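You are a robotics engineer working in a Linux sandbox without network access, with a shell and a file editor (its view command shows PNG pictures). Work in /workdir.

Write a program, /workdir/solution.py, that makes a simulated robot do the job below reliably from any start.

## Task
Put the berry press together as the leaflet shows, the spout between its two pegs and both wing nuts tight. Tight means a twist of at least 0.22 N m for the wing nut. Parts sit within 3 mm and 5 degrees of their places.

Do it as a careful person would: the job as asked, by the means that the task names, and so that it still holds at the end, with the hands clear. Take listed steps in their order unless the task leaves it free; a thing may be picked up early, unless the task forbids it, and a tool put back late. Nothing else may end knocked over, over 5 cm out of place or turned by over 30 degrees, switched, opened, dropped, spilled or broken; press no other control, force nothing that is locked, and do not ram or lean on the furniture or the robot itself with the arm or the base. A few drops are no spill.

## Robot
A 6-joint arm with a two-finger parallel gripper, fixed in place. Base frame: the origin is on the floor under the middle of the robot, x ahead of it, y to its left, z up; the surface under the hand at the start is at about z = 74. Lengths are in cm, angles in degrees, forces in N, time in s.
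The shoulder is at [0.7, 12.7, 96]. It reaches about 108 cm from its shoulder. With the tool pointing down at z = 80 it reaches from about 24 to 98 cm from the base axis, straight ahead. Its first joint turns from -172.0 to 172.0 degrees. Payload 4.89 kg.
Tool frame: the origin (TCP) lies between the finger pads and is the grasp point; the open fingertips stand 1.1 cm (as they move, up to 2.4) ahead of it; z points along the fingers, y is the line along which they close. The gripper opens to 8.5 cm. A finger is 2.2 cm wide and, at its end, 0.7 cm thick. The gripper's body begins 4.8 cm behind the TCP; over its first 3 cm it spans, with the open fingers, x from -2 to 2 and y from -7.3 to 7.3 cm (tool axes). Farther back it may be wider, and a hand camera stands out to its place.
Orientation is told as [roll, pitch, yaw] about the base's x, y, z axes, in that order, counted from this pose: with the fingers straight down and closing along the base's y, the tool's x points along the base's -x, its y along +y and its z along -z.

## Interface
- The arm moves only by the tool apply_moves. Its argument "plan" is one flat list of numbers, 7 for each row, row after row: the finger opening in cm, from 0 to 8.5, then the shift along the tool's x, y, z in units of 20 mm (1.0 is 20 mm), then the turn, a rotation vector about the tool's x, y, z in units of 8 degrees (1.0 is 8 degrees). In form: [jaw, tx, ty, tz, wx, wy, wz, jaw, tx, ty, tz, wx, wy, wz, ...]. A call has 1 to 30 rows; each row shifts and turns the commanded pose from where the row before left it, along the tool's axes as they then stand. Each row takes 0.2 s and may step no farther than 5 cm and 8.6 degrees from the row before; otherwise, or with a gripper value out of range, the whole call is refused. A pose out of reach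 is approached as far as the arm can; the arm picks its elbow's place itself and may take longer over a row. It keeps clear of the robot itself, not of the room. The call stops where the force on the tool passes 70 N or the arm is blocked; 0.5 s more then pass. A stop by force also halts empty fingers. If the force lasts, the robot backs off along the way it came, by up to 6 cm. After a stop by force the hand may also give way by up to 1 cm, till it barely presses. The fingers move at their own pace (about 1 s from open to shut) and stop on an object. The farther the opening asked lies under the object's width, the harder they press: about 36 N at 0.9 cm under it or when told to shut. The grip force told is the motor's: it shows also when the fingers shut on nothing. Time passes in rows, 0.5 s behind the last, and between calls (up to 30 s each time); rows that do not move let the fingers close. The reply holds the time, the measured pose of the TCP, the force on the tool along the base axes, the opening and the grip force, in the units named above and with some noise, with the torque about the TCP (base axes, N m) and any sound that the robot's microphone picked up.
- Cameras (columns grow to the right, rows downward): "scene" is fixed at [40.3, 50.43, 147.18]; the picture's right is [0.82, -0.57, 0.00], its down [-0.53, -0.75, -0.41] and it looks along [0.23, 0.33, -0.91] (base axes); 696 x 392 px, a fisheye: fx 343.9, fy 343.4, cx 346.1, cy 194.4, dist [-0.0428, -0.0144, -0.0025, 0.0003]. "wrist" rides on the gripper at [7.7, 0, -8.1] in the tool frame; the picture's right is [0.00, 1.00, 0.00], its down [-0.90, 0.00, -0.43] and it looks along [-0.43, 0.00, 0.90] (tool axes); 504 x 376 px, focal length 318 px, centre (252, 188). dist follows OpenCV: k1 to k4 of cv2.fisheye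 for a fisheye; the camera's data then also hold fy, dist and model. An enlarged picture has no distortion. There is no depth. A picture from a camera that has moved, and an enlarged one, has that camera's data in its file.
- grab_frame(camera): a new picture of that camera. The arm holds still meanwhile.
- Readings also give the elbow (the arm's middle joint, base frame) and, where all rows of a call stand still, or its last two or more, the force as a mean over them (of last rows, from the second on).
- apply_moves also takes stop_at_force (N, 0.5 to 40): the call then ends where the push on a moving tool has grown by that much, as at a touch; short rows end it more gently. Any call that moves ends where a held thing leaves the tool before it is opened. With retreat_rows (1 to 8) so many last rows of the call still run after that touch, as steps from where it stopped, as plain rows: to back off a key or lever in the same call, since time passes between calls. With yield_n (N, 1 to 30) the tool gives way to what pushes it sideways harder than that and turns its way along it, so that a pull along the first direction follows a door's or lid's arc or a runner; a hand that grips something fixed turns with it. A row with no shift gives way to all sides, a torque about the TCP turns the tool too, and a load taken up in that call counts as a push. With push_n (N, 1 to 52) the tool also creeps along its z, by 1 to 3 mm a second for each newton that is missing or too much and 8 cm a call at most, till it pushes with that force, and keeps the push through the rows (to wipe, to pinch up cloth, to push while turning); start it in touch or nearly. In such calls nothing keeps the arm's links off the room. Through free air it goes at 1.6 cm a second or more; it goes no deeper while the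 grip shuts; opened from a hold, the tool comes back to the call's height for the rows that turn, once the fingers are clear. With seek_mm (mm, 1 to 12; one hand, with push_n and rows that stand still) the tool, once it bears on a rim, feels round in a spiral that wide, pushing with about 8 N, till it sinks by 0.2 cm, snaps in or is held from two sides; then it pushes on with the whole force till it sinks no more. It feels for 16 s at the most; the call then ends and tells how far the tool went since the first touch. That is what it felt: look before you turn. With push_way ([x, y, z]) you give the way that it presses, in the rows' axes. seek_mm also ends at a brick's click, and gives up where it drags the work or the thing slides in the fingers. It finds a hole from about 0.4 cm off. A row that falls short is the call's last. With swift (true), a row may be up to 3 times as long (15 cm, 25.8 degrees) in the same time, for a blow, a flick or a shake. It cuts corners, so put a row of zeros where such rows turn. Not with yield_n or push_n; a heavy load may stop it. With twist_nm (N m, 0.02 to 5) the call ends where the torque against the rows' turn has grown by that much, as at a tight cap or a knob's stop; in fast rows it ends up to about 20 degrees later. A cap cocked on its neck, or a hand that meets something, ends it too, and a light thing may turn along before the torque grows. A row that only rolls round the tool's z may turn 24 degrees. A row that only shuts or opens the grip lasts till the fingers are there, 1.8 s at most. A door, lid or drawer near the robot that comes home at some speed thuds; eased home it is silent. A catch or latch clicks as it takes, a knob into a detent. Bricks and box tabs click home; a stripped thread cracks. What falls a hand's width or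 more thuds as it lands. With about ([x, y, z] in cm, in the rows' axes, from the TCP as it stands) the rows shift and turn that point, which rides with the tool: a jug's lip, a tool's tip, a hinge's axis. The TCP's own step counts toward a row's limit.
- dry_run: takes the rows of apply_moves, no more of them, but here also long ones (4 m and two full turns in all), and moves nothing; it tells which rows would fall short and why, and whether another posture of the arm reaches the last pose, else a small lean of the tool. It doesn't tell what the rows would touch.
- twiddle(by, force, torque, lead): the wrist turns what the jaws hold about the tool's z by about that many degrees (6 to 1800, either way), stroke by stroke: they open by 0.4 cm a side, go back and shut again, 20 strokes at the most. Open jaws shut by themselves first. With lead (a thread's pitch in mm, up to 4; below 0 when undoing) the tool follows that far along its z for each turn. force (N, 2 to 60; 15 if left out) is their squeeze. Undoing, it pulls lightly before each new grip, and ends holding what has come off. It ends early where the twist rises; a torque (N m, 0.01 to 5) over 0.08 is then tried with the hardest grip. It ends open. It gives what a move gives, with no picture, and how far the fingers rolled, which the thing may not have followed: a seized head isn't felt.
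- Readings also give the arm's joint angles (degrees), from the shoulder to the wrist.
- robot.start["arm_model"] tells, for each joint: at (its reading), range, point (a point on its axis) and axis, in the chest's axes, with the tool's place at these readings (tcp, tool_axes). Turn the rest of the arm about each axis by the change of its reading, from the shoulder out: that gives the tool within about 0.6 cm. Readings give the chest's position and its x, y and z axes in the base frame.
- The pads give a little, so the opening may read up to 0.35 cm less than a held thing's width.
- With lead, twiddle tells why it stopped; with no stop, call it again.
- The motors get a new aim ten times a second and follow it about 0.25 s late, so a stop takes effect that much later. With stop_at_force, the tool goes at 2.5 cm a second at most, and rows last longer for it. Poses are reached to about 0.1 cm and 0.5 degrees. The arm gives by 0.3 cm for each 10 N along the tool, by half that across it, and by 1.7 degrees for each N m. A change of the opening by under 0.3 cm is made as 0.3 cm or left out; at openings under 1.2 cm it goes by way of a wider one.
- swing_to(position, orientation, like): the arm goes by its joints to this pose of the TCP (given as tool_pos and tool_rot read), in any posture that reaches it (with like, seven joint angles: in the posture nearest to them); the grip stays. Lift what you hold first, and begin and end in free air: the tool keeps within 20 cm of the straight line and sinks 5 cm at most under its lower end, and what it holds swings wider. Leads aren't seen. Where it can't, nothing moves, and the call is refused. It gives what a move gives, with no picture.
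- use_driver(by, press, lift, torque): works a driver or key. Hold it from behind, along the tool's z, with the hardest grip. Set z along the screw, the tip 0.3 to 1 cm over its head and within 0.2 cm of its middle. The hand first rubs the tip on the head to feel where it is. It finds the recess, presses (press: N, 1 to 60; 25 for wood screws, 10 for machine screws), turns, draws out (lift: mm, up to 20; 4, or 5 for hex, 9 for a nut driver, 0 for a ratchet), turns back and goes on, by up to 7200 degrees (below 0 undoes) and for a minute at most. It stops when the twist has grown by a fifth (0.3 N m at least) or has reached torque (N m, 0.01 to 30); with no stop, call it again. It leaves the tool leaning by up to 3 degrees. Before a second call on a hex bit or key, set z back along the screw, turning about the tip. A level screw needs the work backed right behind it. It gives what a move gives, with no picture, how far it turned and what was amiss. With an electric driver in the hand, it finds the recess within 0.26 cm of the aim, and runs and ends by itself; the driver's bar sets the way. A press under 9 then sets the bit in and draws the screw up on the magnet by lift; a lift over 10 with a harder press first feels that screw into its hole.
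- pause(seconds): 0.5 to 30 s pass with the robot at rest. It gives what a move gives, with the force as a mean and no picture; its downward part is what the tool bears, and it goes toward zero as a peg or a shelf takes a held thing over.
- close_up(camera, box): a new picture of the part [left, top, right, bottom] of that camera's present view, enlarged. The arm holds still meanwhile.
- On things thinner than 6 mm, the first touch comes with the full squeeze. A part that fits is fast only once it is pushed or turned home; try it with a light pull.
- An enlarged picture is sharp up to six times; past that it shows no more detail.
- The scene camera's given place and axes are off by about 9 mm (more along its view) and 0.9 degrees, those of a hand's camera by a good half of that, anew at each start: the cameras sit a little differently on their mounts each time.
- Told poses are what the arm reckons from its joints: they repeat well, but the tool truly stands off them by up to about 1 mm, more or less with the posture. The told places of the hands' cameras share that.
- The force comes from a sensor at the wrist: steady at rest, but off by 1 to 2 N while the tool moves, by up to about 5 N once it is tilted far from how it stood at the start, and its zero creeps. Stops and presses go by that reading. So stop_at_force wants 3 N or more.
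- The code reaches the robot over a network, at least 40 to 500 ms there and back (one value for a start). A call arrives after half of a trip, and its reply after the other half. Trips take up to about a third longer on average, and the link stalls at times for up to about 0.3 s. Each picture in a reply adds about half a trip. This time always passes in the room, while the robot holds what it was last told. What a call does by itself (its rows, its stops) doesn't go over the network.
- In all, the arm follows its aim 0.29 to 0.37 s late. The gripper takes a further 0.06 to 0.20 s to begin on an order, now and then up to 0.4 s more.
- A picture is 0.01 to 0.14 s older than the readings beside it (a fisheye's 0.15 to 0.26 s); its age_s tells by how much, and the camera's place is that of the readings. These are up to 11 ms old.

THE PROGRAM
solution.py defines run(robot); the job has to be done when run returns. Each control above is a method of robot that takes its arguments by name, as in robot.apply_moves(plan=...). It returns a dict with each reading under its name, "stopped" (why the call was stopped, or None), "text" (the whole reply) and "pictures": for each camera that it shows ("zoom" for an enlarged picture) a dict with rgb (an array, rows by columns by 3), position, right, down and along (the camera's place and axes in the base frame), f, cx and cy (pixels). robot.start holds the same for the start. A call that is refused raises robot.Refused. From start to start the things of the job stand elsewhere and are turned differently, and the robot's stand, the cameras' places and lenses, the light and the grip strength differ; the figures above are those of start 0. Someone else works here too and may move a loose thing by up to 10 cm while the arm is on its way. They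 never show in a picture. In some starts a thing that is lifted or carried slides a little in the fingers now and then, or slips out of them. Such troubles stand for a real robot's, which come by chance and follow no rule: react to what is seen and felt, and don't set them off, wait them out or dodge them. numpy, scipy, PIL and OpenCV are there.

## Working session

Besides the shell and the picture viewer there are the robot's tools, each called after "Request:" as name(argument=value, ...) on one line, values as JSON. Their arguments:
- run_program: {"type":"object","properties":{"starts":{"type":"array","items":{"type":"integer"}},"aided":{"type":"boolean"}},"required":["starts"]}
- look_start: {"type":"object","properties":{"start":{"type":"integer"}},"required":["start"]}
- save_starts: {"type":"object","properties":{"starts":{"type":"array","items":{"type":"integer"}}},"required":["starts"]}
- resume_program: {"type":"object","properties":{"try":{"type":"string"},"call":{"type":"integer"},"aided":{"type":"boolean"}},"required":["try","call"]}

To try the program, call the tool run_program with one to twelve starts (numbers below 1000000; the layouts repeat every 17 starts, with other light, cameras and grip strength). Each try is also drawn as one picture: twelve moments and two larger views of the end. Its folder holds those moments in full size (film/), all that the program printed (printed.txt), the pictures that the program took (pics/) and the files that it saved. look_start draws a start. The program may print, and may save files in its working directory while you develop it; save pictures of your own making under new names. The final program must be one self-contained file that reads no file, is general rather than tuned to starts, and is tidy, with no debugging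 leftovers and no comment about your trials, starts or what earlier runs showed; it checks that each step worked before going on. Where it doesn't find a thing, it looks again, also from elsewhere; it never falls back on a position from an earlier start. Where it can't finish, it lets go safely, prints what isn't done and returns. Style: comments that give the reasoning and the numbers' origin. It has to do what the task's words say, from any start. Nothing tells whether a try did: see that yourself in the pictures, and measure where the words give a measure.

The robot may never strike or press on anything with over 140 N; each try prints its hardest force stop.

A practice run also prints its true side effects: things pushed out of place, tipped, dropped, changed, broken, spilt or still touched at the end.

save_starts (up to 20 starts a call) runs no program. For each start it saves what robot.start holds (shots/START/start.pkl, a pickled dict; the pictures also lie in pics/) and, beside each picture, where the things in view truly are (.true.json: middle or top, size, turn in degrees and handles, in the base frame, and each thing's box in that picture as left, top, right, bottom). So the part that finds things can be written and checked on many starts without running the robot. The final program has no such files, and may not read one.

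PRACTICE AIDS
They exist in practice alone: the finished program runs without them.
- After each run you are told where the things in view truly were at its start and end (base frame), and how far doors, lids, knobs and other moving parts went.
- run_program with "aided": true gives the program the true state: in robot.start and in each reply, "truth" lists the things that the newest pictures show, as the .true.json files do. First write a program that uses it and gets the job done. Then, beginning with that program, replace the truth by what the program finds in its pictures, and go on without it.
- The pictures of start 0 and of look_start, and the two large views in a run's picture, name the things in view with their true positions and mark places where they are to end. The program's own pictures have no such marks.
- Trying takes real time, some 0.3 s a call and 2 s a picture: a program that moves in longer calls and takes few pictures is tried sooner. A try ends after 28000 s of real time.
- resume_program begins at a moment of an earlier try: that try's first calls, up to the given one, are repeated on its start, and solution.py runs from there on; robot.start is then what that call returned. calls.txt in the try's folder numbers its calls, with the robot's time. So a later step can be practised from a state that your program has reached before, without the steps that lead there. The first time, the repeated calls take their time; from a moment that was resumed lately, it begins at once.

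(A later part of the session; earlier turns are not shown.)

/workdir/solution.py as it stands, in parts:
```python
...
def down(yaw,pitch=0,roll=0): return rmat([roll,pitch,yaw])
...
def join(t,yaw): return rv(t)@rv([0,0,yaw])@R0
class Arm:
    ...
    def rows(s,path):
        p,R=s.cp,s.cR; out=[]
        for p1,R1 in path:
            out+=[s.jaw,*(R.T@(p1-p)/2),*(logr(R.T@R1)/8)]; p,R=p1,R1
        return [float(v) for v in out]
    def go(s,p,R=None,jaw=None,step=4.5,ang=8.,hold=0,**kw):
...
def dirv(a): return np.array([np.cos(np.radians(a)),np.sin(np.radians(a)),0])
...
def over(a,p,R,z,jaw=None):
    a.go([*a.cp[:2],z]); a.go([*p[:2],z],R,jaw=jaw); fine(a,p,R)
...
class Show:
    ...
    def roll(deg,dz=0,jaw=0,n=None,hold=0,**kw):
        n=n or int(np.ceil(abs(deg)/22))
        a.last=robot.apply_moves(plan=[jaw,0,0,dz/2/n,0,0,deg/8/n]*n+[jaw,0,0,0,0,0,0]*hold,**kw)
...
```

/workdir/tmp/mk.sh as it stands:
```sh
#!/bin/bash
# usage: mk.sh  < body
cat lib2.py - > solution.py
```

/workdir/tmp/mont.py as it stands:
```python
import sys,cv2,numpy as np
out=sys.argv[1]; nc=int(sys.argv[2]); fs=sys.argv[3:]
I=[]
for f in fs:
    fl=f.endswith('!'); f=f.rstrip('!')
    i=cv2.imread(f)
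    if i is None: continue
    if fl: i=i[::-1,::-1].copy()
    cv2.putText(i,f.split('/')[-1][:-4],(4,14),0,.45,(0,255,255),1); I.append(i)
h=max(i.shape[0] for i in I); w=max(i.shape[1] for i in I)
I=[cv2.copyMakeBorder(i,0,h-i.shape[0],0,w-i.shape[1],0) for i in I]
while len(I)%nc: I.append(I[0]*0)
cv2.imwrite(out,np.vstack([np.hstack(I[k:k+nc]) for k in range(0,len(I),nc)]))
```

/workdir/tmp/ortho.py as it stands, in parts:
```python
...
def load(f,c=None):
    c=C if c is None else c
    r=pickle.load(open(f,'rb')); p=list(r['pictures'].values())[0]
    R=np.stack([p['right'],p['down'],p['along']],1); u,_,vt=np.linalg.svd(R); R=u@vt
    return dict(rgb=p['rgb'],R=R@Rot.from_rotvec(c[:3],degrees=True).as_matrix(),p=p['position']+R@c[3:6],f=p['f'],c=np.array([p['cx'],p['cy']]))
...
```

View /workdir/tmp/m.png

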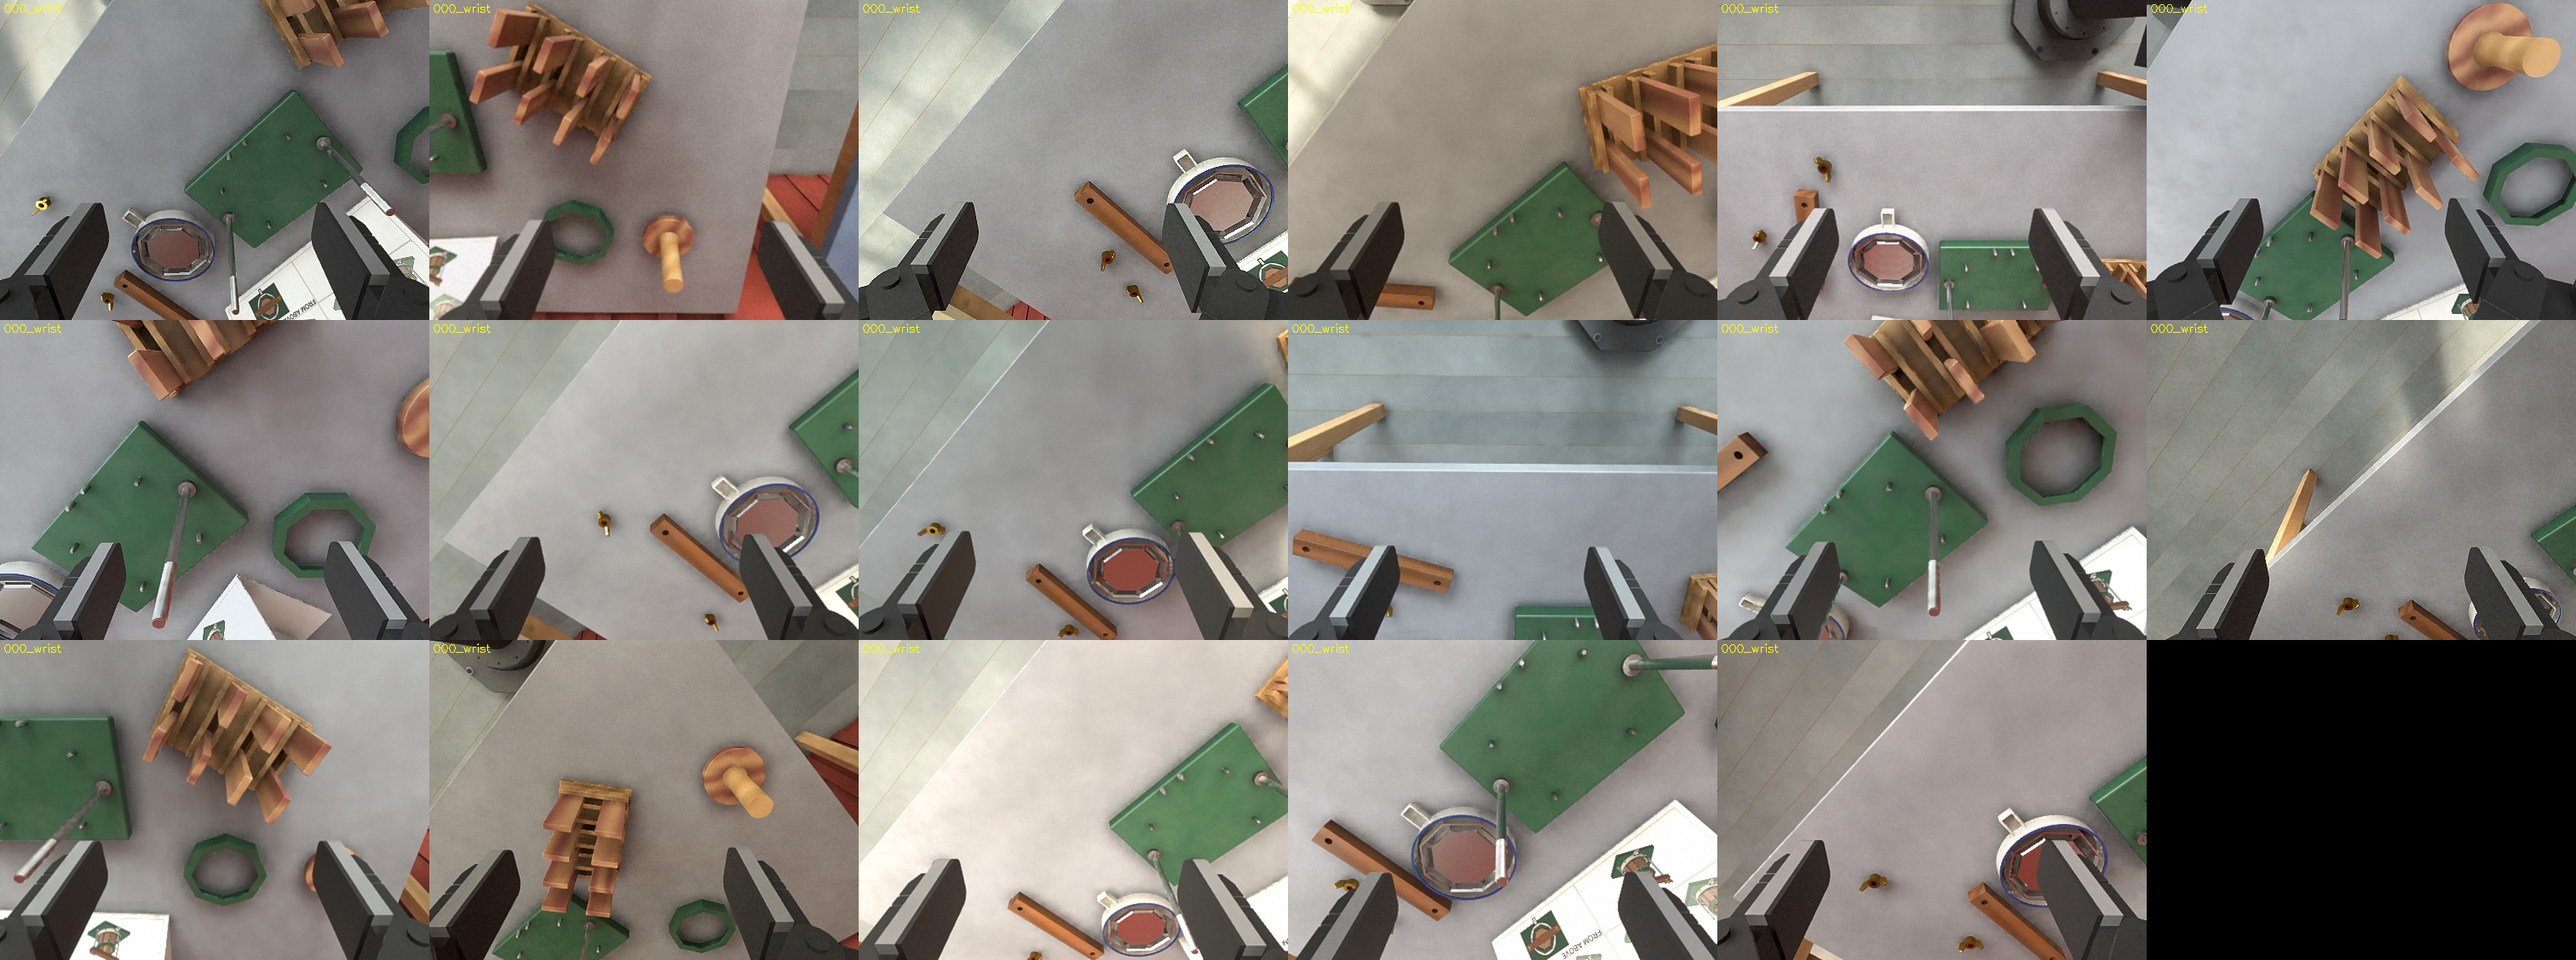

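```bash
cd /workdir && python3 - <<'E'
import pickle,numpy as np
for k in (0,4,9,13):
    s=pickle.load(open(f'shots/{k}/start.pkl','rb')); m=s['arm_model']
    P=np.array(m['point']); A=np.array(m['axis'])
    lat=A[1]
    print(k,s['chest position'],s['chest axes'],P[0],[round(float((P[i]-P[0])@lat),2) for i in range(7)],
      np.linalg.norm(np.cross(P[3]-P[1],lat)),np.linalg.norm(np.cross(P[4]-P[3],lat)),(P[6]-P[5])@A[5],(np.array(m['tcp'])-P[5])@A[6],m['at'])
print(s['text'])
print({k:(v if k!='rgb' else v.shape) for k,v in s['pictures']['wrist'].items()})
E
cat runs/008_start0/solution.py | sed -n '/^def run/,$p' | head -40
tmp/mk.sh <<'E'
def run(robot):
    a=Arm(robot)
    a.go([55,20,112],down(20))
    for z in (88,100,108,116,124):
      for az in (-70,-35,0,35,55,70):
        o=''
        for r in (28,32,36,40,44,48,52):
            p=dirv(az)*r+Z*z
            path=[(dirv(az/2+10)*58+Z*112,down(az/2+10)),(dirv(az)*58+Z*z,down(az)),(p,down(az))]
            t=robot.dry_run(plan=a.rows(path))['text']
            o+='.' if 'every row is in reach' in t else ('B' if 'body' in t else 'x')
            if o[-1]=='x': last=t
            if o[-1]=='B': lastb=t
            if o[-1]=='.': break
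        print(z,az,o)
    print(lastb)
E
```

```text
0 [0.0, 0.02, 96.02] [[1.0, 0.0, 0.0], [0.0, 1.0, 0.0], [0.0, 0.0, 1.0]] [6. 0. 0.] [0.0, 13.8, 13.8, 0.7, 0.69, 13.4, 13.4] 42.50302843671725 39.20602799064818 -10.000241999999997 24.196160000000006 [22.59, -5.45, 0.0, 102.3, 96.88, 89.99, 22.58]
4 [0.01, 0.0, 96.0] [[1.0, 0.0, 0.0], [0.0, 1.0, 0.0], [0.0, 0.0, 1.0]] [6. 0. 0.] [0.0, 13.8, 13.8, 0.7, 0.7, 13.4, 13.41] 42.50504422620816 39.20193520885213 -9.994602000000004 24.206014 [-90.47, 4.54, 0.0, 93.43, 97.89, 89.97, -90.42]
9 [-0.01, 0.0, 96.01] [[1.0, 0.0, 0.0], [0.0, 1.0, 0.0], [0.0, 0.0, 1.0]] [6. 0. 0.] [0.0, 13.81, 13.81, 0.7, 0.7, 13.4, 13.39] 42.50142505839481 39.19627184216377 -9.993451000000002 24.206910000000004 [-75.58, 2.81, 0.0, 107.24, 109.98, 90.06, -75.56]
13 [-0.01, -0.0, 95.99] [[1.0, 0.0, 0.0], [0.0, 1.0, 0.0], [0.0, 0.0, 1.0]] [6. 0. 0.] [0.0, 13.8, 13.8, 0.7, 0.7, 13.4, 13.4] 42.497925180207616 39.20456211354139 -10.004990000000006 24.207786 [55.28, -2.4, 0.0, 100.71, 98.29, 90.0, 55.28]
time_s: 0.0
tool_pos: [21.74, 46.25, 108.6]
tool_rot: [0.0, 0.0, 0.0]
ft_force: [0.0, 0.0, 0.0]
ft_torque: [0.0, 0.0, 0.0]
finger_gap: 8.51
grasp_force: 0.1
joint angles: [55.3, -2.4, 0.0, 100.7, 98.3, 90.0, 55.3]
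elbow: [4.41, -1.11, 138.5]
chest position: [-0.01, -0.0, 95.99]
chest axes: [[1.0, 0.0, 0.0], [0.0, 1.0, 0.0], [0.0, 0.0, 1.0]]
{'position': array([ 13.99,  46.36, 116.73]), 'right': array([ 1.e-04,  1.e+00, -4.e-04]), 'down': array([9.022e-01, 1.000e-04, 4.313e-01]), 'along': array([ 4.313e-01, -4.000e-04, -9.022e-01]), 'f': 317.6, 'cx': 252.0, 'cy': 188.0, 'age_s': 0.032, 'rgb': (376, 504, 3)}
def run(robot):
    a=Arm(robot)
    P=np.array([74.66,21.414,0]);Pw=-42.73
    phi=-90
    over(a,P+dirv(Pw+phi)*7.3+Z*80,down(Pw+phi+90),104,2.5); say(a,'above pan')
    touch(a,2.6,6); say(a,'down'); a.snap('p1')
    a.go(a.cp+Z*.1-dirv(Pw+phi)*.06); grip(a,0); say(a,'grip'); z0=a.cp[2]
    a.go(a.cp+Z*3,step=.5,hold=3); say(a,'lift'); truth(a,'juice pan','p2')
    a.go([*a.cp[:2],102],step=2,hold=3); say(a,'lift'); truth(a,'juice pan','p3')
    if a.last['finger_gap']<1: return
    over(a,B+dirv(Bw+phi)*7.24+Z*(z0+5.5),down(Bw+phi+90),102); say(a,'above base');truth(a,'juice pan','p4')
    touch(a,4,8); say(a,'down');truth(a,'juice pan','p5')
    grip(a,2.4); say(a,'open')
    a.go(a.cp+Z*3,step=1); a.go([*a.cp[:2],100]);truth(a,'juice pan','p6')
    S=np.array([30.02,46.7,0]);Sw=-53.5
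    for n,(i,j,k,yaw) in enumerate([(3,1,0,0),(3,-1,180,180),(2,1,90,0),(2,-1,45,-45),(1,1,135,-135),(1,-1,-45,45),(0,1,-135,135),(0,-1,-90,0)]):
        s=S+dirv(Sw)*(i-1.5)*5+dirv(Sw+90)*j*3.4
        edge=k%180==0
        over(a,s+Z*89,down(Sw+(0 if edge else 90)),108,4.8 if edge else 2.6)
        touch(a,3.2,6,.5); grip(a,0); say(a,'stave')
        a.go(a.cp+Z*3,step=1)
        over(a,B+dirv(Bw+k)*5.7+Z*91.5,down(Bw+yaw),108); a.snap(f's{n}c')
        touch(a,4,6); say(a,'down')
        grip(a,4.6 if edge else 1.8); a.go(a.cp+Z*4,step=1);truth(a,'press stave',f's{n}e',a.cp)
    H=np.array([52.485,67.548,0]);Hw=-125.52
    over(a,H+dirv(Hw)*6+Z*80,down(Hw+90),108,2.6); touch(a,2.6,6); grip(a,0); say(a,'hoop')
    a.go(a.cp+Z*3,step=1,hold=3); say(a,'lift'); truth(a,'basket hoop','h0')
    over(a,B+dirv(Bw-90)*6+Z*92.5,down(Bw),102); truth(a,'basket hoop','h1')
    touch(a,4,6); say(a,'down'); truth(a,'basket hoop','h2')
    grip(a,2.2); a.go(a.cp+Z*4,step=1); a.go([*a.cp[:2],104]); truth(a,'basket hoop','h3')
```

Request:
run_program(starts=[0], aided=true)

```text
start 0: the program ran to its end; ended at 20 s after 68 calls; force stops 0; side effects: none; picture: runs/037_start0/film.png
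truly, at the start (base frame, cm): juice pan middle [73.4, 20.1, 75.4], turned -43.0 degrees; press stave middle [22.8, 50.7, 80.3], turned 36.0 degrees; press stave middle [25.8, 46.7, 80.3], turned 36.0 degrees; press stave middle [28.8, 42.7, 80.3], turned 36.0 degrees; press stave middle [31.8, 38.6, 80.3], turned 36.0 degrees; press stave middle [28.3, 54.7, 80.3], turned 36.0 degrees; press stave middle [31.3, 50.7, 80.3], turned 36.0 degrees; press stave middle [34.2, 46.7, 80.3], turned 36.0 degrees; press stave middle [37.2, 42.7, 80.3], turned 36.0 degrees; basket hoop middle [52.4, 67.5, 75.1], turned -126.0 degrees; press ram middle [42.1, 84.0, 80.0], turned 45.0 degrees; press beam middle [92.5, 17.3, 75.1], turned 43.0 degrees; wing nut middle [64.5, -2.7, 75.2], turned 135.0 degrees; wing nut middle [90.7, 5.1, 75.2], turned 18.0 degrees; berry press base middle [58.7, 39.6, 84.8], turned -45.0 degrees; stave holder middle [30.0, 46.7, 75.4], turned -54.0 degrees
truly, at the end (base frame, cm): juice pan middle [73.4, 20.1, 75.4], turned -43.0 degrees; press stave middle [22.8, 50.7, 80.3], turned 36.0 degrees; press stave middle [25.8, 46.7, 80.3], turned 36.0 degrees; press stave middle [28.8, 42.7, 80.3], turned 36.0 degrees; press stave middle [31.8, 38.6, 80.3], turned 36.0 degrees; press stave middle [28.3, 54.7, 80.3], turned 36.0 degrees; press stave middle [31.3, 50.7, 80.3], turned 36.0 degrees; press stave middle [34.2, 46.7, 80.3], turned 36.0 degrees; press stave middle [37.2, 42.7, 80.3], turned 36.0 degrees; basket hoop middle [52.4, 67.5, 75.1], turned -126.0 degrees; press ram middle [42.1, 84.0, 80.0], turned 45.0 degrees; press beam middle [92.5, 17.3, 75.1], turned 43.0 degrees; wing nut middle [64.5, -2.7, 75.2], turned 135.0 degrees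; wing nut middle [90.7, 5.1, 75.2], turned 18.0 degrees; berry press base middle [58.7, 39.6, 84.8], turned -45.0 degrees
88 -70 .
88 -35 .
88 0 .
88 35 .
88 55 BB.
88 70 BB.
100 -70 .
100 -35 .
100 0 .
100 35 .
100 55 BBB.
100 70 BBB.
108 -70 .
108 -35 .
108 0 .
108 35 .
108 55 BBBB.
108 70 BBBB.
116 -70 .
116 -35 .
116 0 .
116 35 .
116 55 BBBB.
116 70 BBBB.
124 -70 BBBBB.
124 -35 .
124 0 .
124 35 .
124 55 BBB.
124 70 BBB.
would fall short: row 3 (row 3: the arm would meet the robot's body; short by 4.1 cm and 0.0 degrees; no clear posture reaches the last pose from here; it does with the tool turned by [-5.0, -14.0, 0.0] degrees about the base axes)
```

```bash
mkdir -p /workdir/src && cd /workdir
cat > src/1_geometry.py <<'E'
"""Puts the berry press together: pan, eight staves, hoop, ram, beam and two wing nuts.

Lengths are in cm, angles in degrees, and poses are 4 x 4 matrices in the robot's base frame.
Everything is found with the wrist camera: first roughly by colour, then to a few tenths of a
millimetre by fitting the edges of the parts' known shapes to the pictures.
"""
from itertools import product

import cv2
import numpy as np
from scipy.ndimage import gaussian_filter1d, maximum_filter1d

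TABLE = 74.0                                  # height of the work surface, as the task gives it
EX, EY, UP = np.eye(3)


class Setback(Exception):
    """A step went wrong in a way that another attempt may mend."""


# ---------------------------------------------------------------------------------------------
# Poses
# ---------------------------------------------------------------------------------------------

def norm(v):
    return np.linalg.norm(v, axis=-1)


def unit(v):
    return v / np.maximum(norm(v), 1e-9)[..., None]


def wrap(angle, period=360.0):
    return (angle + period / 2) % period - period / 2


def along(angle):
    """The level unit vector at that bearing."""
    return np.array([np.cos(np.radians(angle)), np.sin(np.radians(angle)), 0.0])


def bearing(v):
    return np.degrees(np.arctan2(v[1], v[0]))


def shift(v):
    pose = np.eye(4)
    pose[:3, 3] = v
    return pose


def turn(vector):
    """The pose that turns about the origin by a rotation vector."""
    pose = np.eye(4)
    pose[:3, :3] = cv2.Rodrigues(np.radians(np.asarray(vector, float)))[0]
    return pose


def rotvec(pose):
    """The rotation vector of a pose; exact for small turns too."""
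    r = pose[:3, :3]
    axis = np.array([r[2, 1] - r[1, 2], r[0, 2] - r[2, 0], r[1, 0] - r[0, 1]]) / 2
    if norm(axis) < 1e-6 and np.trace(r) < 0:
        return np.degrees(cv2.Rodrigues(r)[0].ravel())
    return unit(axis) * np.degrees(np.arctan2(norm(axis), (np.trace(r) - 1) / 2))


def flat(x, y, z, yaw=0.0):
    return shift([x, y, z]) @ turn(UP * yaw)


def place(pose):
    return pose[:3, 3]


def yaw_of(pose):
    return bearing(pose[:3, 0])


def tilt_of(pose):
    return np.degrees(np.arccos(np.clip(pose[2, 2], -1, 1)))


def moved(pose, points):
    return np.asarray(points, float) @ pose[:3, :3].T + pose[:3, 3]


def at(point, pose):
    """The same orientation at another place."""
    return shift(point - place(pose)) @ pose


inv = np.linalg.inv
DOWN = np.diag([-1.0, 1.0, -1.0, 1.0])        # the tool at zero roll, pitch and yaw


def tool_pose(x, y, z, yaw=0.0, lean=0.0):
    """Fingers down, closing across the yaw; a positive lean points them ahead along the yaw."""
    return flat(x, y, z, yaw) @ DOWN @ turn(-EY * lean)


E
cat > src/2_shapes.py <<'E'
# ---------------------------------------------------------------------------------------------
# Shapes. All sizes were measured on the parts, from many pictures, to about 0.2 mm.
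# Each shape has its origin in the middle of its foot.
# ---------------------------------------------------------------------------------------------

PLATE_TOP = 2.6
ROD_X, ROD_TOP = 10.4, 21.6
PEGS = [(s * x, y) for s in (1, -1) for x, y in ((6.15, 6.15), (7.12, -4.99), (1.7, -8.94))]
POCKET_RADIUS, POCKET_FLOOR = 5.7, 0.4
STAVE_LENGTH = 11.0
HOLDER_SLOTS = [flat(x, y, 0.8, 90) for x in (-7.5, -2.5, 2.5, 7.5) for y in (-3.4, 3.4)]
HOOP_SEAT = 9.0                               # the hoop's foot over the staves' feet
RAM_SEAT, RAM_HEIGHT = 2.24, 12.0             # the ram stands on the pan's middle plate
BEAM_HEIGHT = 2.2
WING = [(1.05, 0.29), (2.055, 0.66), (2.474, 2.075), (1.784, 2.45), (0.9, 1.35)]


def polygon(sides, apothem, x=0.0, y=0.0):
    """Corners of a regular polygon that has a flat towards +x."""
    radius = apothem / np.cos(np.pi / sides)
    return [[x, y] + radius * along((k + 0.5) * 360 / sides)[:2] for k in range(sides)]


def rectangle(half_x, half_y, x=0.0, y=0.0):
    return [(x + half_x * i, y + half_y * j) for i, j in ((1, -1), (1, 1), (-1, 1), (-1, -1))]


class Shape:
    """A part as convex solids (for collisions and hidden lines) and as points on its edges.

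    An edge point is a row of: place, direction, the normals of the two faces that meet there,
    the radius by which the edge is rounded, and whether it shows when both faces are seen.
    A point with no faces lies on the axis of a rod and stands for one side of its outline.
    """

    def __init__(self):
        self.solids, self.corners, self.edges = [], [], np.zeros((0, 14))

    def solid(self, outline, low, high, pose=np.eye(4)):
        outline = np.array(outline, float)
        sides = unit(np.roll(outline, -1, 0) - outline)
        normals = np.vstack([np.c_[sides[:, 1], -sides[:, 0], 0 * sides[:, 0]], UP, -UP])
        offsets = np.r_[(normals[:-2, :2] * outline).sum(1), high, -low]
        self.solids.append(np.c_[normals, -offsets] @ inv(pose))
        self.corners.append(moved(pose, [(*p, z) for z in (low, high) for p in outline]))

    def line(self, a, b, face1, face2, radius=0.0, crease=False, spacing=0.7):
        a, b = np.array(a, float), np.array(b, float)
        count = max(2, round(norm(b - a) / spacing))
        rows = [[*(a + (b - a) * (k + 1) / (count + 1)), *unit(b - a), *face1, *face2, radius,
                 crease] for k in range(count)]
        self.edges = np.vstack([self.edges, rows])

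    def circle(self, x, y, z, radius, up=1, out=1, crease=False, count=32):
        rows = [[*([x, y, z] + radius * e), *np.cross(UP, e), *(e * out), *(UP * up), 0, crease]
                for e in map(along, np.arange(count) * 360 / count)]
        self.edges = np.vstack([self.edges, rows])

    def rod(self, x, y, low, high, radius, spacing=1.0):
        for side in (1, -1):
            self.line([x, y, low], [x, y, high], 0 * UP, 0 * UP, side * radius, spacing=spacing)

    def octagon(self, z, apothem, up=1, out=1, crease=False, half=None):
        half = half or apothem * np.tan(np.pi / 8)
        for e in map(along, range(0, 360, 45)):
            middle, side = e * apothem + UP * z, np.cross(UP, e) * half
            self.line(middle - side, middle + side, e * out, UP * up, 0, crease)

    def box(self, middle, half, radius=0.0, crease=False, spacing=0.7):
        self.solid(rectangle(*half[:2], *middle[:2]), middle[2] - half[2], middle[2] + half[2])
        for i, s, t in product(range(3), (1, -1), (1, -1)):
            way, face1, face2 = np.roll(np.eye(3), -i, 0) * [[1], [s], [t]]
            centre, reach = middle + (face1 + face2) * half, way * (half[i] - radius)
            self.line(centre - reach, centre + reach, face1, face2, radius, crease, spacing)


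def base_shape():
    shape = Shape()
    shape.box([0, 0, PLATE_TOP / 2], [12.5, 9.5, PLATE_TOP / 2], 0.3, spacing=1.2)
    for x in (ROD_X, -ROD_X):
        shape.solid(polygon(8, 0.46, x), PLATE_TOP, ROD_TOP)
        shape.rod(x, 0, 4, 15.5, 0.5)
        shape.rod(x, 0, 16.5, ROD_TOP - 0.2, 0.5, spacing=0.6)
        shape.circle(x, 0, 3.43, 1.1, crease=True, count=14)
        shape.circle(x, 0, ROD_TOP, 0.4, crease=True, count=10)
    for x, y in PEGS:
        shape.rod(x, y, PLATE_TOP + 0.1, 3.8, 0.4)
    return shape


def pan_shape():
    """The spout points along -y; the pockets lie between the two octagons."""
    shape = Shape()
    shape.solid(polygon(24, 8.1), 0, 2.2)
    shape.solid(rectangle(1.2, 1.9, 0, -10), 0, 1.35)
    shape.circle(0, 0, 2.85, 8.22, crease=True, count=48)
    shape.circle(0, 0, 2.85, 7.85, out=-1, crease=True, count=48)
    shape.octagon(2.62, 6.7)
    shape.octagon(2.24, 4.95, crease=True, half=1.8)
    for z, up in ((1.35, UP), (0, -UP)):
        shape.line([-1.2, -11.9, z], [1.2, -11.9, z], -EY, up, spacing=0.4)
        for side in (EX, -EX):
            shape.line(side * 1.2 + [0, -11.9, z], side * 1.2 + [0, -8.4, z], side, up,
                       spacing=0.4)
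    return shape


def stave_shape():
    shape = Shape()
    shape.box([0, 0, STAVE_LENGTH / 2], [1.9, 0.5, STAVE_LENGTH / 2], 0.15, spacing=0.3)
    return shape


def holder_shape():
    shape = Shape()
    shape.box([0, 0, 0.4], [9.5, 6.0, 0.4])
    shape.solid(rectangle(8.8, 5.8), 0.8, 2.8)
    return shape


def hoop_shape():
    shape = Shape()
    for yaw in range(0, 360, 45):
        wall = [(5.35, -2.216), (6.65, -2.755), (6.65, 2.755), (5.35, 2.216)]
        shape.solid(wall, 2.0, 2.3, turn(UP * yaw))
        shape.solid(rectangle(0.2, 2.6, 6.45), 0, 2.0, turn(UP * yaw))
    shape.octagon(2.3, 6.65)
    shape.octagon(0, 6.65, up=-1)
    shape.octagon(2.3, 5.35, out=-1)
    shape.octagon(2.0, 5.35, up=-1, out=-1)
    return shape


def ram_shape():
    shape = Shape()
    shape.solid(polygon(24, 4.88), 0, 1.83)
    shape.solid(polygon(16, 1.57), 1.83, RAM_HEIGHT)
    shape.circle(0, 0, 1.83, 4.92, count=48)
    shape.circle(0, 0, 0, 4.92, up=-1, count=48)
    shape.circle(0, 0, RAM_HEIGHT, 1.6, crease=True, count=24)
    shape.rod(0, 0, 2.2, RAM_HEIGHT, 1.6, spacing=0.5)
    return shape


def beam_shape():
    shape = Shape()
    shape.box([0, 0, BEAM_HEIGHT / 2], [12.4, 1.8, BEAM_HEIGHT / 2], 0.1, spacing=0.5)
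    for x in (ROD_X, -ROD_X):
        shape.circle(x, 0, BEAM_HEIGHT, 0.57, out=-1, crease=True, count=20)
    return shape


def nut_shape():
    """The wings stand along x."""
    shape = Shape()
    shape.solid(polygon(16, 1.03), 0, 1.33)
    shape.circle(0, 0, 1.33, 1.05, crease=True, count=24)
    shape.circle(0, 0, 0, 1.05, up=-1, count=24)
    shape.circle(0, 0, 1.33, 0.55, out=-1, crease=True, count=16)
    shape.rod(0, 0, 0, 1.33, 1.05, spacing=0.3)
    for yaw in (0, 180):
        upright = turn(UP * yaw) @ turn(EX * 90)
        shape.solid(WING, -0.18, 0.18, upright)
        for a, b, side in ((WING[k], WING[k + 1], s) for k in range(4) for s in (1, -1)):
            rim = unit(moved(upright, [b[1] - a[1], a[0] - b[0], 0]))
            shape.line(*moved(upright, [(*a, side * 0.18), (*b, side * 0.18)]), rim,
                       moved(upright, UP * side), crease=True, spacing=0.25)
    return shape


def leaflet_shape():
    """A card that leans back on a prop; its printed side faces -y."""
    shape = Shape()
    shape.solid([(-9.65, 0), (9.65, 0), (0, 26.5)], -21, 21, turn(UP * 90) @ turn(EX * 90))
    return shape


BASE, PAN, STAVE, HOLDER = base_shape(), pan_shape(), stave_shape(), holder_shape()
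HOOP, RAM, BEAM, NUT = hoop_shape(), ram_shape(), beam_shape(), nut_shape()
LEAFLET = leaflet_shape()


class Thing:
    """One object in the room, at the pose where it is believed to be."""

    def __init__(self, name, shape, pose):
        self.name, self.shape, self.pose = name, shape, pose

    def planes(self):
        back = inv(self.pose)
        return [solid @ back for solid in self.shape.solids]


class Solids:
    """Many convex solids in one array, for quick tests of distance and of sight."""

    def __init__(self, solids):
        self.planes = np.vstack(solids)
        self.starts = np.cumsum([0] + [len(solid) for solid in solids[:-1]])

    def heights(self, points):
        return points @ self.planes[:, :3].T + self.planes[:, 3]

    def distance(self, points):
        """How far each point is from the nearest solid; it errs short off corners."""
        return np.maximum.reduceat(self.heights(points), self.starts, 1).min(1)

    def hide(self, points, eye, shrink):
        """Which points the solids, made smaller by shrink, hide from the eye."""
        here, there = self.heights(points) + shrink, self.heights(eye) + shrink
        crossing = here / np.where(np.abs(here - there) < 1e-9, 1e-9, here - there)
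        enter = np.where(here > 0, np.where(there > 0, 2, crossing), 0)
        leave = np.where((here <= 0) & (there > 0), crossing, 1)
        return (np.maximum.reduceat(enter, self.starts, 1)
                < np.minimum.reduceat(leave, self.starts, 1)).any(1)


E
python3 tmp/mont.py tmp/m.png 3 $(ls runs/006_start0/*jaw*.png | head -6); ls runs/006_start0/*.png | xargs -n1 basename | tr '\n' ' '
```

```text
base0.png base0z.png base1.png base10.png base10z.png base1z.png base2.png base2z.png base3.png base3z.png base4.png base4z.png base5.png base5z.png base6.png base6z.png base7.png base7z.png base8.png base8z.png base9.png base9z.png beam0.png beam0z.png beam1.png beam1z.png beam2.png beam2z.png film.png holder0.png holder0z.png holder1.png holder1z.png holder2.png holder2z.png holder3.png holder3z.png hoop0.png hoop0z.png hoop1.png hoop1z.png hoop2.png hoop2z.png hoop3.png hoop3z.png jaw0.png jaw1.0.png jaw2.2.png jaw4.png jaw6.png jaw8.5.png nut0.png nut0z.png nut1.png nut1z.png nut2.png nut2z.png nut3.png nut3z.png pan1.png pan1z.png pan2.png pan2z.png pan3.png pan3z.png pan4.png pan4z.png ram0.png ram0z.png ram2.png ram2z.png 
```

View /workdir/tmp/m.png

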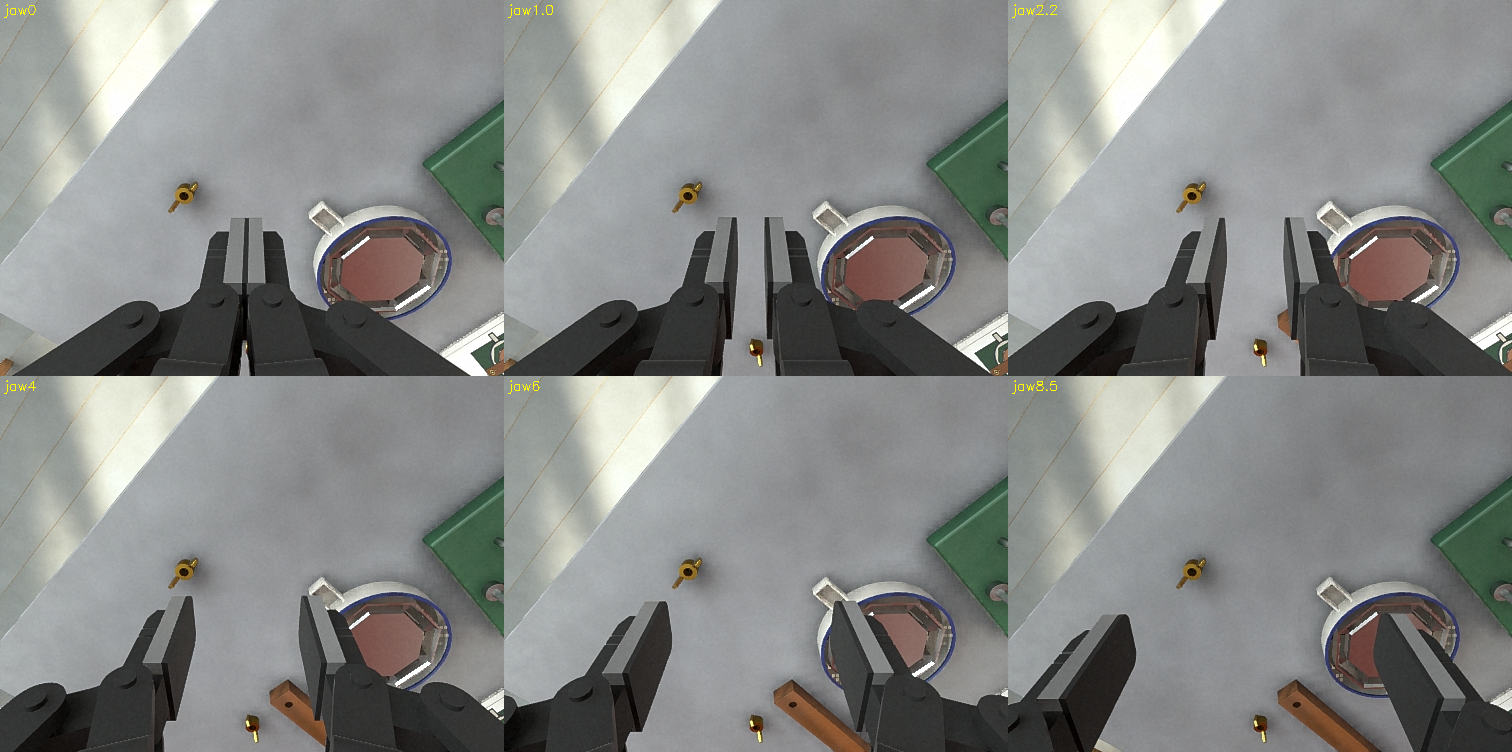

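```bash
cd /workdir && cat > src/3_arm.py <<'E'
# ---------------------------------------------------------------------------------------------
# The arm
# ---------------------------------------------------------------------------------------------

CAMERA_AT = np.array([7.7, 0.0, -8.1])        # in the tool frame, from the robot's description
CAMERA_WAY = unit(np.array([-0.43, 0.0, 0.90]))
ROLL_LIMIT = 171.0                            # the last joint ends at 175 degrees
TRAVEL_MARGIN = 1.5                           # room kept round everything on the way


def fingertip(opening):
    """How far the fingertips stand ahead of the TCP; found by touching the table."""
    return np.interp(opening, [0, 2.6, 5, 7, 8.5], [2.46, 2.42, 2.14, 1.66, 1.13])


def hand_balls(opening):
    """Fingers, links, body and camera as rows of x, y, z and radius in the tool frame."""
    half, tip = opening / 2, fingertip(opening)
    side = [(x, half + 0.35, tip - 0.35, 0.35) for x in (-0.8, 0, 0.8)]
    side += [(x, half + 0.7, tip - back, 0.7) for x in (-0.5, 0.5) for back in (1.2, 2.3, 3.4)]
    side += [(0, half + 1.3, tip - 5.0, 1.5), (0, 2.9 + 0.5 * half, -4.6, 1.9),
             (0, 4.3 + 0.25 * half, -7.0, 2.1)]
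    middle = [(0, 0, -7, 2.4), (0, 0, -10.5, 4.3), (0, 0, -14, 4.3), (0, 0, -17.5, 4.5),
              (-4, 0, -12, 2.5), (5.5, 0, -12, 2.2), (8.3, 0, -9.4, 2.4)]
    return np.array(side + [(x, -y, z, r) for x, y, z, r in side] + middle)


def finger_solids(opening):
    """What the fingers hide from the camera, a little enlarged."""
    half, tip = opening / 2, fingertip(opening)
    shape = Shape()
    for s in (1, -1):
        shape.solid(rectangle(1.3, 0.9, 0, s * (half + 0.75)), tip - 4, tip + 0.2)
        shape.solid(rectangle(2.1, 4.0, 0, s * (half + 3.85)), -7.5, tip - 3.3)
    return shape


class Linkage:
    """Closed-form inverse kinematics of the six joints, with lengths from robot.start."""

    def __init__(self, start):
        model = start['arm_model']
        points = np.array(model['point']) + start['chest position']
        across = np.array(model['axis'][1])
        self.root = points[0]
        self.upper_side, self.fore_side, self.wrist_side = (points[[1, 3, 5]] - self.root) @ across
        self.upper = norm(np.cross(points[3] - points[1], across))
        self.fore = norm(np.cross(points[4] - points[3], across))
        self.wrist = abs((points[6] - points[5]) @ model['axis'][5])
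        self.hand = (model['tcp'] - np.array(model['point'][5])) @ model['axis'][6]

    def heading(self, pose):
        """The first joint's angle for a pose of the tool."""
        out = place(pose) - self.hand * pose[:3, 2] - self.root
        return bearing(out) - np.degrees(np.arcsin(min(1, self.wrist_side / norm(out[:2]))))

    def solve(self, pose):
        """The last joint's angle, the spare reach and balls round the links; None out of reach."""
        wrist = place(pose) - self.hand * pose[:3, 2]
        ahead = along(self.heading(pose))
        left = np.cross(UP, ahead)
        spoke = unit(np.cross(pose[:3, 2], left))
        roll = np.degrees(np.arctan2(pose[:3, 1] @ spoke, -pose[:3, 0] @ spoke))
        end = wrist - self.wrist * spoke - self.root
        x, z = end @ ahead, end[2]
        span = np.hypot(x, z)
        spare = self.upper + self.fore - span
        if spare < 0.5 or x < 10:
            return None
        rise = np.arctan2(z, x) + np.arccos((self.upper ** 2 + span ** 2 - self.fore ** 2)
                                            / (2 * self.upper * span))
        if rise > np.radians(112):            # leaning back further, the elbow meets the body
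            return None
        elbow = self.root + self.upper * (np.cos(rise) * ahead + np.sin(rise) * UP)
        fore_end = self.root + x * ahead + z * UP
        links = [(self.root + self.upper_side * left, elbow + self.upper_side * left, 8),
                 (elbow + self.fore_side * left, fore_end + self.fore_side * left, 10),
                 (fore_end, fore_end + self.wrist_side * left, 3),
                 (fore_end + self.wrist_side * left, wrist, 3)]
        centres = np.vstack([np.linspace(a, b, count) for a, b, count in links])
        return roll, spare, np.c_[centres, np.full(len(centres), 6.8)]    # the links' thickness


class Arm:
    """Moves the tool. Rows are steps from the commanded pose, so that pose is tracked here."""

    def __init__(self, robot, things):
        self.robot, self.things = robot, things
        self.linkage = Linkage(robot.start)
        self.reading = robot.start
        self.aim = self.pose
        self.jaw = 8.5
        self.held, self.hold, self.width = None, None, 0.0    # hold: its pose in the tool frame

    @property
    def pose(self):
        roll, pitch, yaw = self.reading['tool_rot']
        return flat(*self.reading['tool_pos'], yaw) @ turn(EY * pitch) @ turn(EX * roll) @ DOWN

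    @property
    def gap(self):
        return self.reading['finger_gap']

    def note(self, reading):
        """Takes in a reply, and notices when the held thing has gone."""
        self.reading = reading
        if self.held is None:
            return
        if self.gap < self.width - 0.45 or 'left the tool' in (reading['stopped'] or ''):
            name, self.held, self.aim = self.held.name, None, self.pose
            raise Setback(f'the {name} slipped out of the fingers')
        self.held.pose = self.pose @ self.hold

    # ----- plain moves

    def line(self, start, goal, step, angle, ease=False):
        """Poses along a straight line, turning the way that the last joint allows."""
        def split(pose):
            axis = np.cross(-UP, pose[:3, 2])
            lean = unit(axis) * np.degrees(np.arctan2(norm(axis), -pose[2, 2]))
            middle = self.linkage.heading(pose)
            yaw = middle + wrap(yaw_of(turn(-lean) @ pose @ DOWN) - middle)
            return np.r_[place(pose), lean, yaw]

        a, b = split(start), split(goal)
        size = max(norm(b[:3] - a[:3]) / step, norm(b[3:] - a[3:]) / angle, 1e-3)
        count = int(np.ceil(1.6 * size + 1 if ease else size))
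        shares = np.arange(1, count + 1) / count
        if ease:                              # the arm lags its aim: stop at corners, not cut them
            shares = (1 - np.cos(np.pi * shares)) / 2
        return [shift(c[:3]) @ turn(c[3:6]) @ turn(UP * c[6]) @ DOWN
                for c in a + np.outer(shares, b - a)]

    def rows(self, path):
        steps = [inv(a) @ b for a, b in zip([self.aim] + path, path)]
        return [float(v) for s in steps for v in (self.jaw, *place(s) / 2, *rotvec(s) / 8)]

    def follow(self, path, **stops):
        """Runs a path; tells whether one of the stops that were asked for ended it."""
        for first in range(0, len(path), 30):
            part = path[first:first + 30]
            reading = self.robot.apply_moves(plan=self.rows(part), **stops)
            self.aim = part[-1]
            self.note(reading)
            if reading['stopped'] or 'out of reach' in reading['text']:
                self.aim = self.pose
                if stops and 'asked' in (reading['stopped'] or ''):
                    return True
                raise Setback(f"the arm stopped short ({reading['stopped'] or 'out of reach'})")
        return False

    def move(self, goal, step=4.4):
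        self.follow(self.line(self.aim, goal, step, 7.8, ease=True))

    def rise(self, height, step=2.0):
        self.move(shift(UP * height) @ self.aim, step)

    def settle(self, goal, within=0.05):
        """Moves to the goal and takes out what the joints' friction leaves of the way."""
        if not np.allclose(goal, self.aim):
            self.move(goal, 2.0)
        for _ in range(3):
            miss = place(goal) - place(self.pose)
            twist = rotvec(goal @ inv(self.pose))
            if norm(miss) < within and norm(twist) < 5 * within:
                break
            self.follow([at(place(self.aim) + miss, turn(twist) @ self.aim)])
            self.aim = goal

    def touch(self, goal, force, step=0.3):
        """Goes slowly towards the goal; tells whether it met something on the way."""
        return self.follow(self.line(self.aim, goal, step, 2.0), stop_at_force=force)

    def grip(self, opening):
        self.jaw = opening
        self.follow([self.aim])

    def let_go(self, opening):
        self.held = None
        self.grip(opening)

    # ----- moves that keep clear of the things

    def obstacles(self, skip=()):
        table = np.array([[0, 0, 1, -TABLE + 2 * TRAVEL_MARGIN]])   # kept off by other means
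        return Solids([table] + [solid for thing in self.things for solid in thing.planes()
                                 if thing is not self.held and thing not in skip])

    def room(self, pose, obstacles, opening, cargo=None):
        """The least distance of arm, hand and cargo from the obstacles; -inf out of reach."""
        solved = self.linkage.solve(pose)
        if solved is None or abs(solved[0]) > ROLL_LIMIT:
            return -np.inf
        hand = hand_balls(opening)
        if cargo is not None:
            hand = np.vstack([hand, cargo])
        balls = np.vstack([solved[2], np.c_[moved(pose, hand[:, :3]), hand[:, 3]]])
        lowest = (balls[:, 2] - balls[:, 3]).min() - TABLE
        room = (obstacles.distance(balls[:, :3]) - balls[:, 3]).min()
        return room if lowest > -0.2 else lowest

    def cargo(self):
        if self.held is None:
            return None
        points = moved(self.hold, self.held.shape.edges[::2, :3])
        return np.c_[points, np.full(len(points), 0.1)]

    def routes(self, goal):
        """Lists of corners from here to the goal, shortest first: straight, or up and over."""
        def above(pose, height, back):
            inward = -unit(place(pose) * [1, 1, 0])
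            return at(np.r_[place(pose)[:2], max(height, pose[2, 3])] + inward * back, pose)

        found = [[goal]]
        heights = np.arange(min(self.aim[2, 3], goal[2, 3]), TABLE + 48, 3.0)
        for height, back1, back2 in product(heights, (0, 7, 16, -7), (0, 7, 16, -7)):
            up, down = above(self.aim, height, back1), above(goal, height, back2)
            if self.linkage.solve(up) is None or self.linkage.solve(down) is None:
                continue
            found.append([up, down, goal])
            if back1 == back2 or 0 in (back1, back2):
                halfway = self.line(up, down, 1e3, 1e3, ease=True)[0]
                for radius in (46, 60):       # round the front of the press, or clear of the body
                    way = along((bearing(place(up)) + bearing(place(down))) / 2) * radius
                    found.append([up, at(way + UP * halfway[2, 3], halfway), down, goal])

        def length(corners):
            points = np.array([place(pose) for pose in [self.aim] + corners])
            return norm(np.diff(points, axis=0)).sum() + 3 * len(corners)
        return sorted(found, key=length)

    def travel(self, goal, step=4.4):
        """Goes to the goal by the shortest of the routes that is clear of all known things."""
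        obstacles, cargo = self.obstacles(), self.cargo()
        opening = max(self.gap, self.jaw)
        near_start = min(TRAVEL_MARGIN, self.room(self.aim, obstacles, opening, cargo) - 0.15)
        near_goal = min(TRAVEL_MARGIN, self.room(goal, obstacles, opening, cargo) - 0.15)
        if not np.isfinite(near_goal):
            raise Setback('a pose is out of reach')
        known = {}

        def clear(a, b):
            key = (a.tobytes(), b.tobytes())
            if key not in known:
                margin = min(near_start if a is self.aim else TRAVEL_MARGIN,
                             near_goal if b is goal else TRAVEL_MARGIN)
                poses = self.line(a, b, 1.5, 6.0)
                known[key] = all(self.room(pose, obstacles, opening, cargo) >= margin
                                 for pose in poses[::5] + poses)
            return known[key]

        for corners in self.routes(goal):
            legs = [(a, b) for a, b in zip([self.aim] + corners, corners)
                    if not np.allclose(a, b, atol=1e-3)]
            if not all(clear(a, b) for a, b in legs):
                continue
            path = [pose for a, b in legs for pose in self.line(a, b, step, 7.8, ease=True)]
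            sparse = path[::-(len(path) // 30 + 1)][::-1]
            if not path or 'fall short' not in self.robot.dry_run(plan=self.rows(sparse))['text']:
                self.follow(path)
                return
        raise Setback('there is no clear way for the arm')


def viewing_pose(target, distance, yaw, lean=0.0):
    """The tool pose that has the target in the middle of the part of the picture that the
    fingers leave free, which lies 12 degrees over the camera's axis."""
    pose = tool_pose(0, 0, 0, yaw, lean)
    way = moved(pose @ turn(EY * 12), CAMERA_WAY)
    return at(target - way * distance - moved(pose, CAMERA_AT), pose)


E
cat > build.sh <<'E'
#!/bin/bash
# ./build.sh [extra files...] : concatenates the sources (and development extras) into solution.py
cd /workdir; cat src/[0-9]_*.py "$@" > solution.py
E
chmod +x build.sh; mkdir -p dev
cat > tmp/t_ik.py <<'E'
import pickle,glob,time
exec(''.join(open(f).read() for f in sorted(glob.glob('src/[1-3]_*.py'))))
class R: pass
r=R(); r.start=pickle.load(open('shots/0/start.pkl','rb'))
a=Arm(r,[])
for f in sorted(glob.glob('runs/006_start0/base*z.pkl'))+['runs/031_start0/n2.pkl']:
    d=pickle.load(open(f,'rb')); a.reading=d if 'joint angles' in d else d['arm']
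    s=a.linkage.solve(a.pose); q=a.reading['joint angles']
    print(q,round(a.linkage.heading(a.pose),1),s and (round(s[0],1),round(s[1],1),s[2][8].round(1)),a.reading['elbow'])
a.things=[Thing('b',BASE,flat(58,39,74,-45)),Thing('h',HOOP,flat(52,67,74,-45)),Thing('l',LEAFLET,flat(84,52,74,-40))]
o=a.obstacles(); t=time.time()
for i in range(200): x=a.room(tool_pose(56.0,62.6,77.8,-35),o,2.6)
print(x,(time.time()-t)/200)
print(a.room(tool_pose(47.6,71.0,77.8,54),o,2.6))
print([ (k,len(globals()[k].edges)) for k in 'BASE PAN STAVE HOLDER HOOP RAM BEAM NUT'.split()])
E
python3 tmp/t_ik.py
```

```text
[21.8, 8.7, 0.0, 92.7, 101.6, 89.8, -23.0] 21.7 (np.float64(-23.1), np.float64(25.3), array([ 11.7,   3.1, 138. ,   6.8])) [11.69, 3.01, 138.0]
[19.9, 1.8, 0.0, 87.1, 88.9, 89.9, -25.2] 19.8 (np.float64(-25.2), np.float64(22.5), array([  7. ,   1.1, 138.5,   6.8])) [7.01, 1.1, 138.51]
[17.7, 24.5, 0.0, 72.1, 96.5, 90.1, -117.2] 17.6 (np.float64(-117.3), np.float64(15.6), array([ 22.6,   6. , 134.7,   6.8])) [22.6, 6.0, 134.73]
[33.4, 20.8, 0.0, 77.3, 98.1, 90.1, 78.6] 33.4 (np.float64(78.6), np.float64(17.9), array([ 18.2,   8.9, 135.8,   6.8])) [18.2, 8.91, 135.7]
[28.9, 35.5, 0.0, 55.0, 90.3, 90.1, 153.7] 28.9 (np.float64(153.8), np.float64(9.2), array([ 27.3,  12.5, 130.6,   6.8])) [27.31, 12.5, 130.59]
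[23.5, 27.5, 0.0, 66.0, 79.6, 83.9, 22.9] 23.5 (np.float64(22.9), np.float64(13.2), array([ 23.7,   8.5, 133.7,   6.8])) [23.72, 8.51, 133.7]
[28.9, 25.9, 0.0, 70.1, 88.8, 103.2, -60.1] 28.8 (np.float64(-60.1), np.float64(14.8), array([ 21.9,   9.6, 134.3,   6.8])) [21.91, 9.61, 134.19]
[28.5, 44.8, 0.0, 40.4, 61.2, 96.8, -15.2] 28.5 (np.float64(-15.2), np.float64(5.1), array([ 31.9,  14.9, 126.2,   6.8])) [31.99, 14.89, 126.1]
[9.0, -16.9, 0.0, 126.2, 125.9, 78.1, -34.3] 9.0 (np.float64(-34.3), np.float64(44.7), array([ -6.3,  -1.2, 136.7,   6.8])) [-6.29, -1.19, 136.71]
[51.0, 25.7, 0.0, 75.0, 98.8, 109.7, 96.5] 51.0 (np.float64(96.4), np.float64(16.9), array([ 17. ,  14.7, 134.3,   6.8])) [17.1, 14.8, 134.3]
[4.0, 37.6, 0.0, 53.6, 77.6, 75.0, -132.7] 4.0 (np.float64(-132.7), np.float64(8.8), array([ 31.8,   2.5, 129.7,   6.8])) [31.8, 2.49, 129.7]
[16.8, 27.9, 0.0, 81.2, 108.9, 89.8, -13.1] 16.8 (np.float64(-13.1), np.float64(19.6), array([ 24.8,   6.4, 133.6,   6.8])) [24.81, 6.38, 133.6]
-0.5410236712263282 0.0002416670322418213
0.44423515191679075
[('BASE', 300), ('PAN', 248), ('STAVE', 200), ('HOLDER', 184), ('HOOP', 224), ('RAM', 160), ('BEAM', 280), ('NUT', 148)]
```

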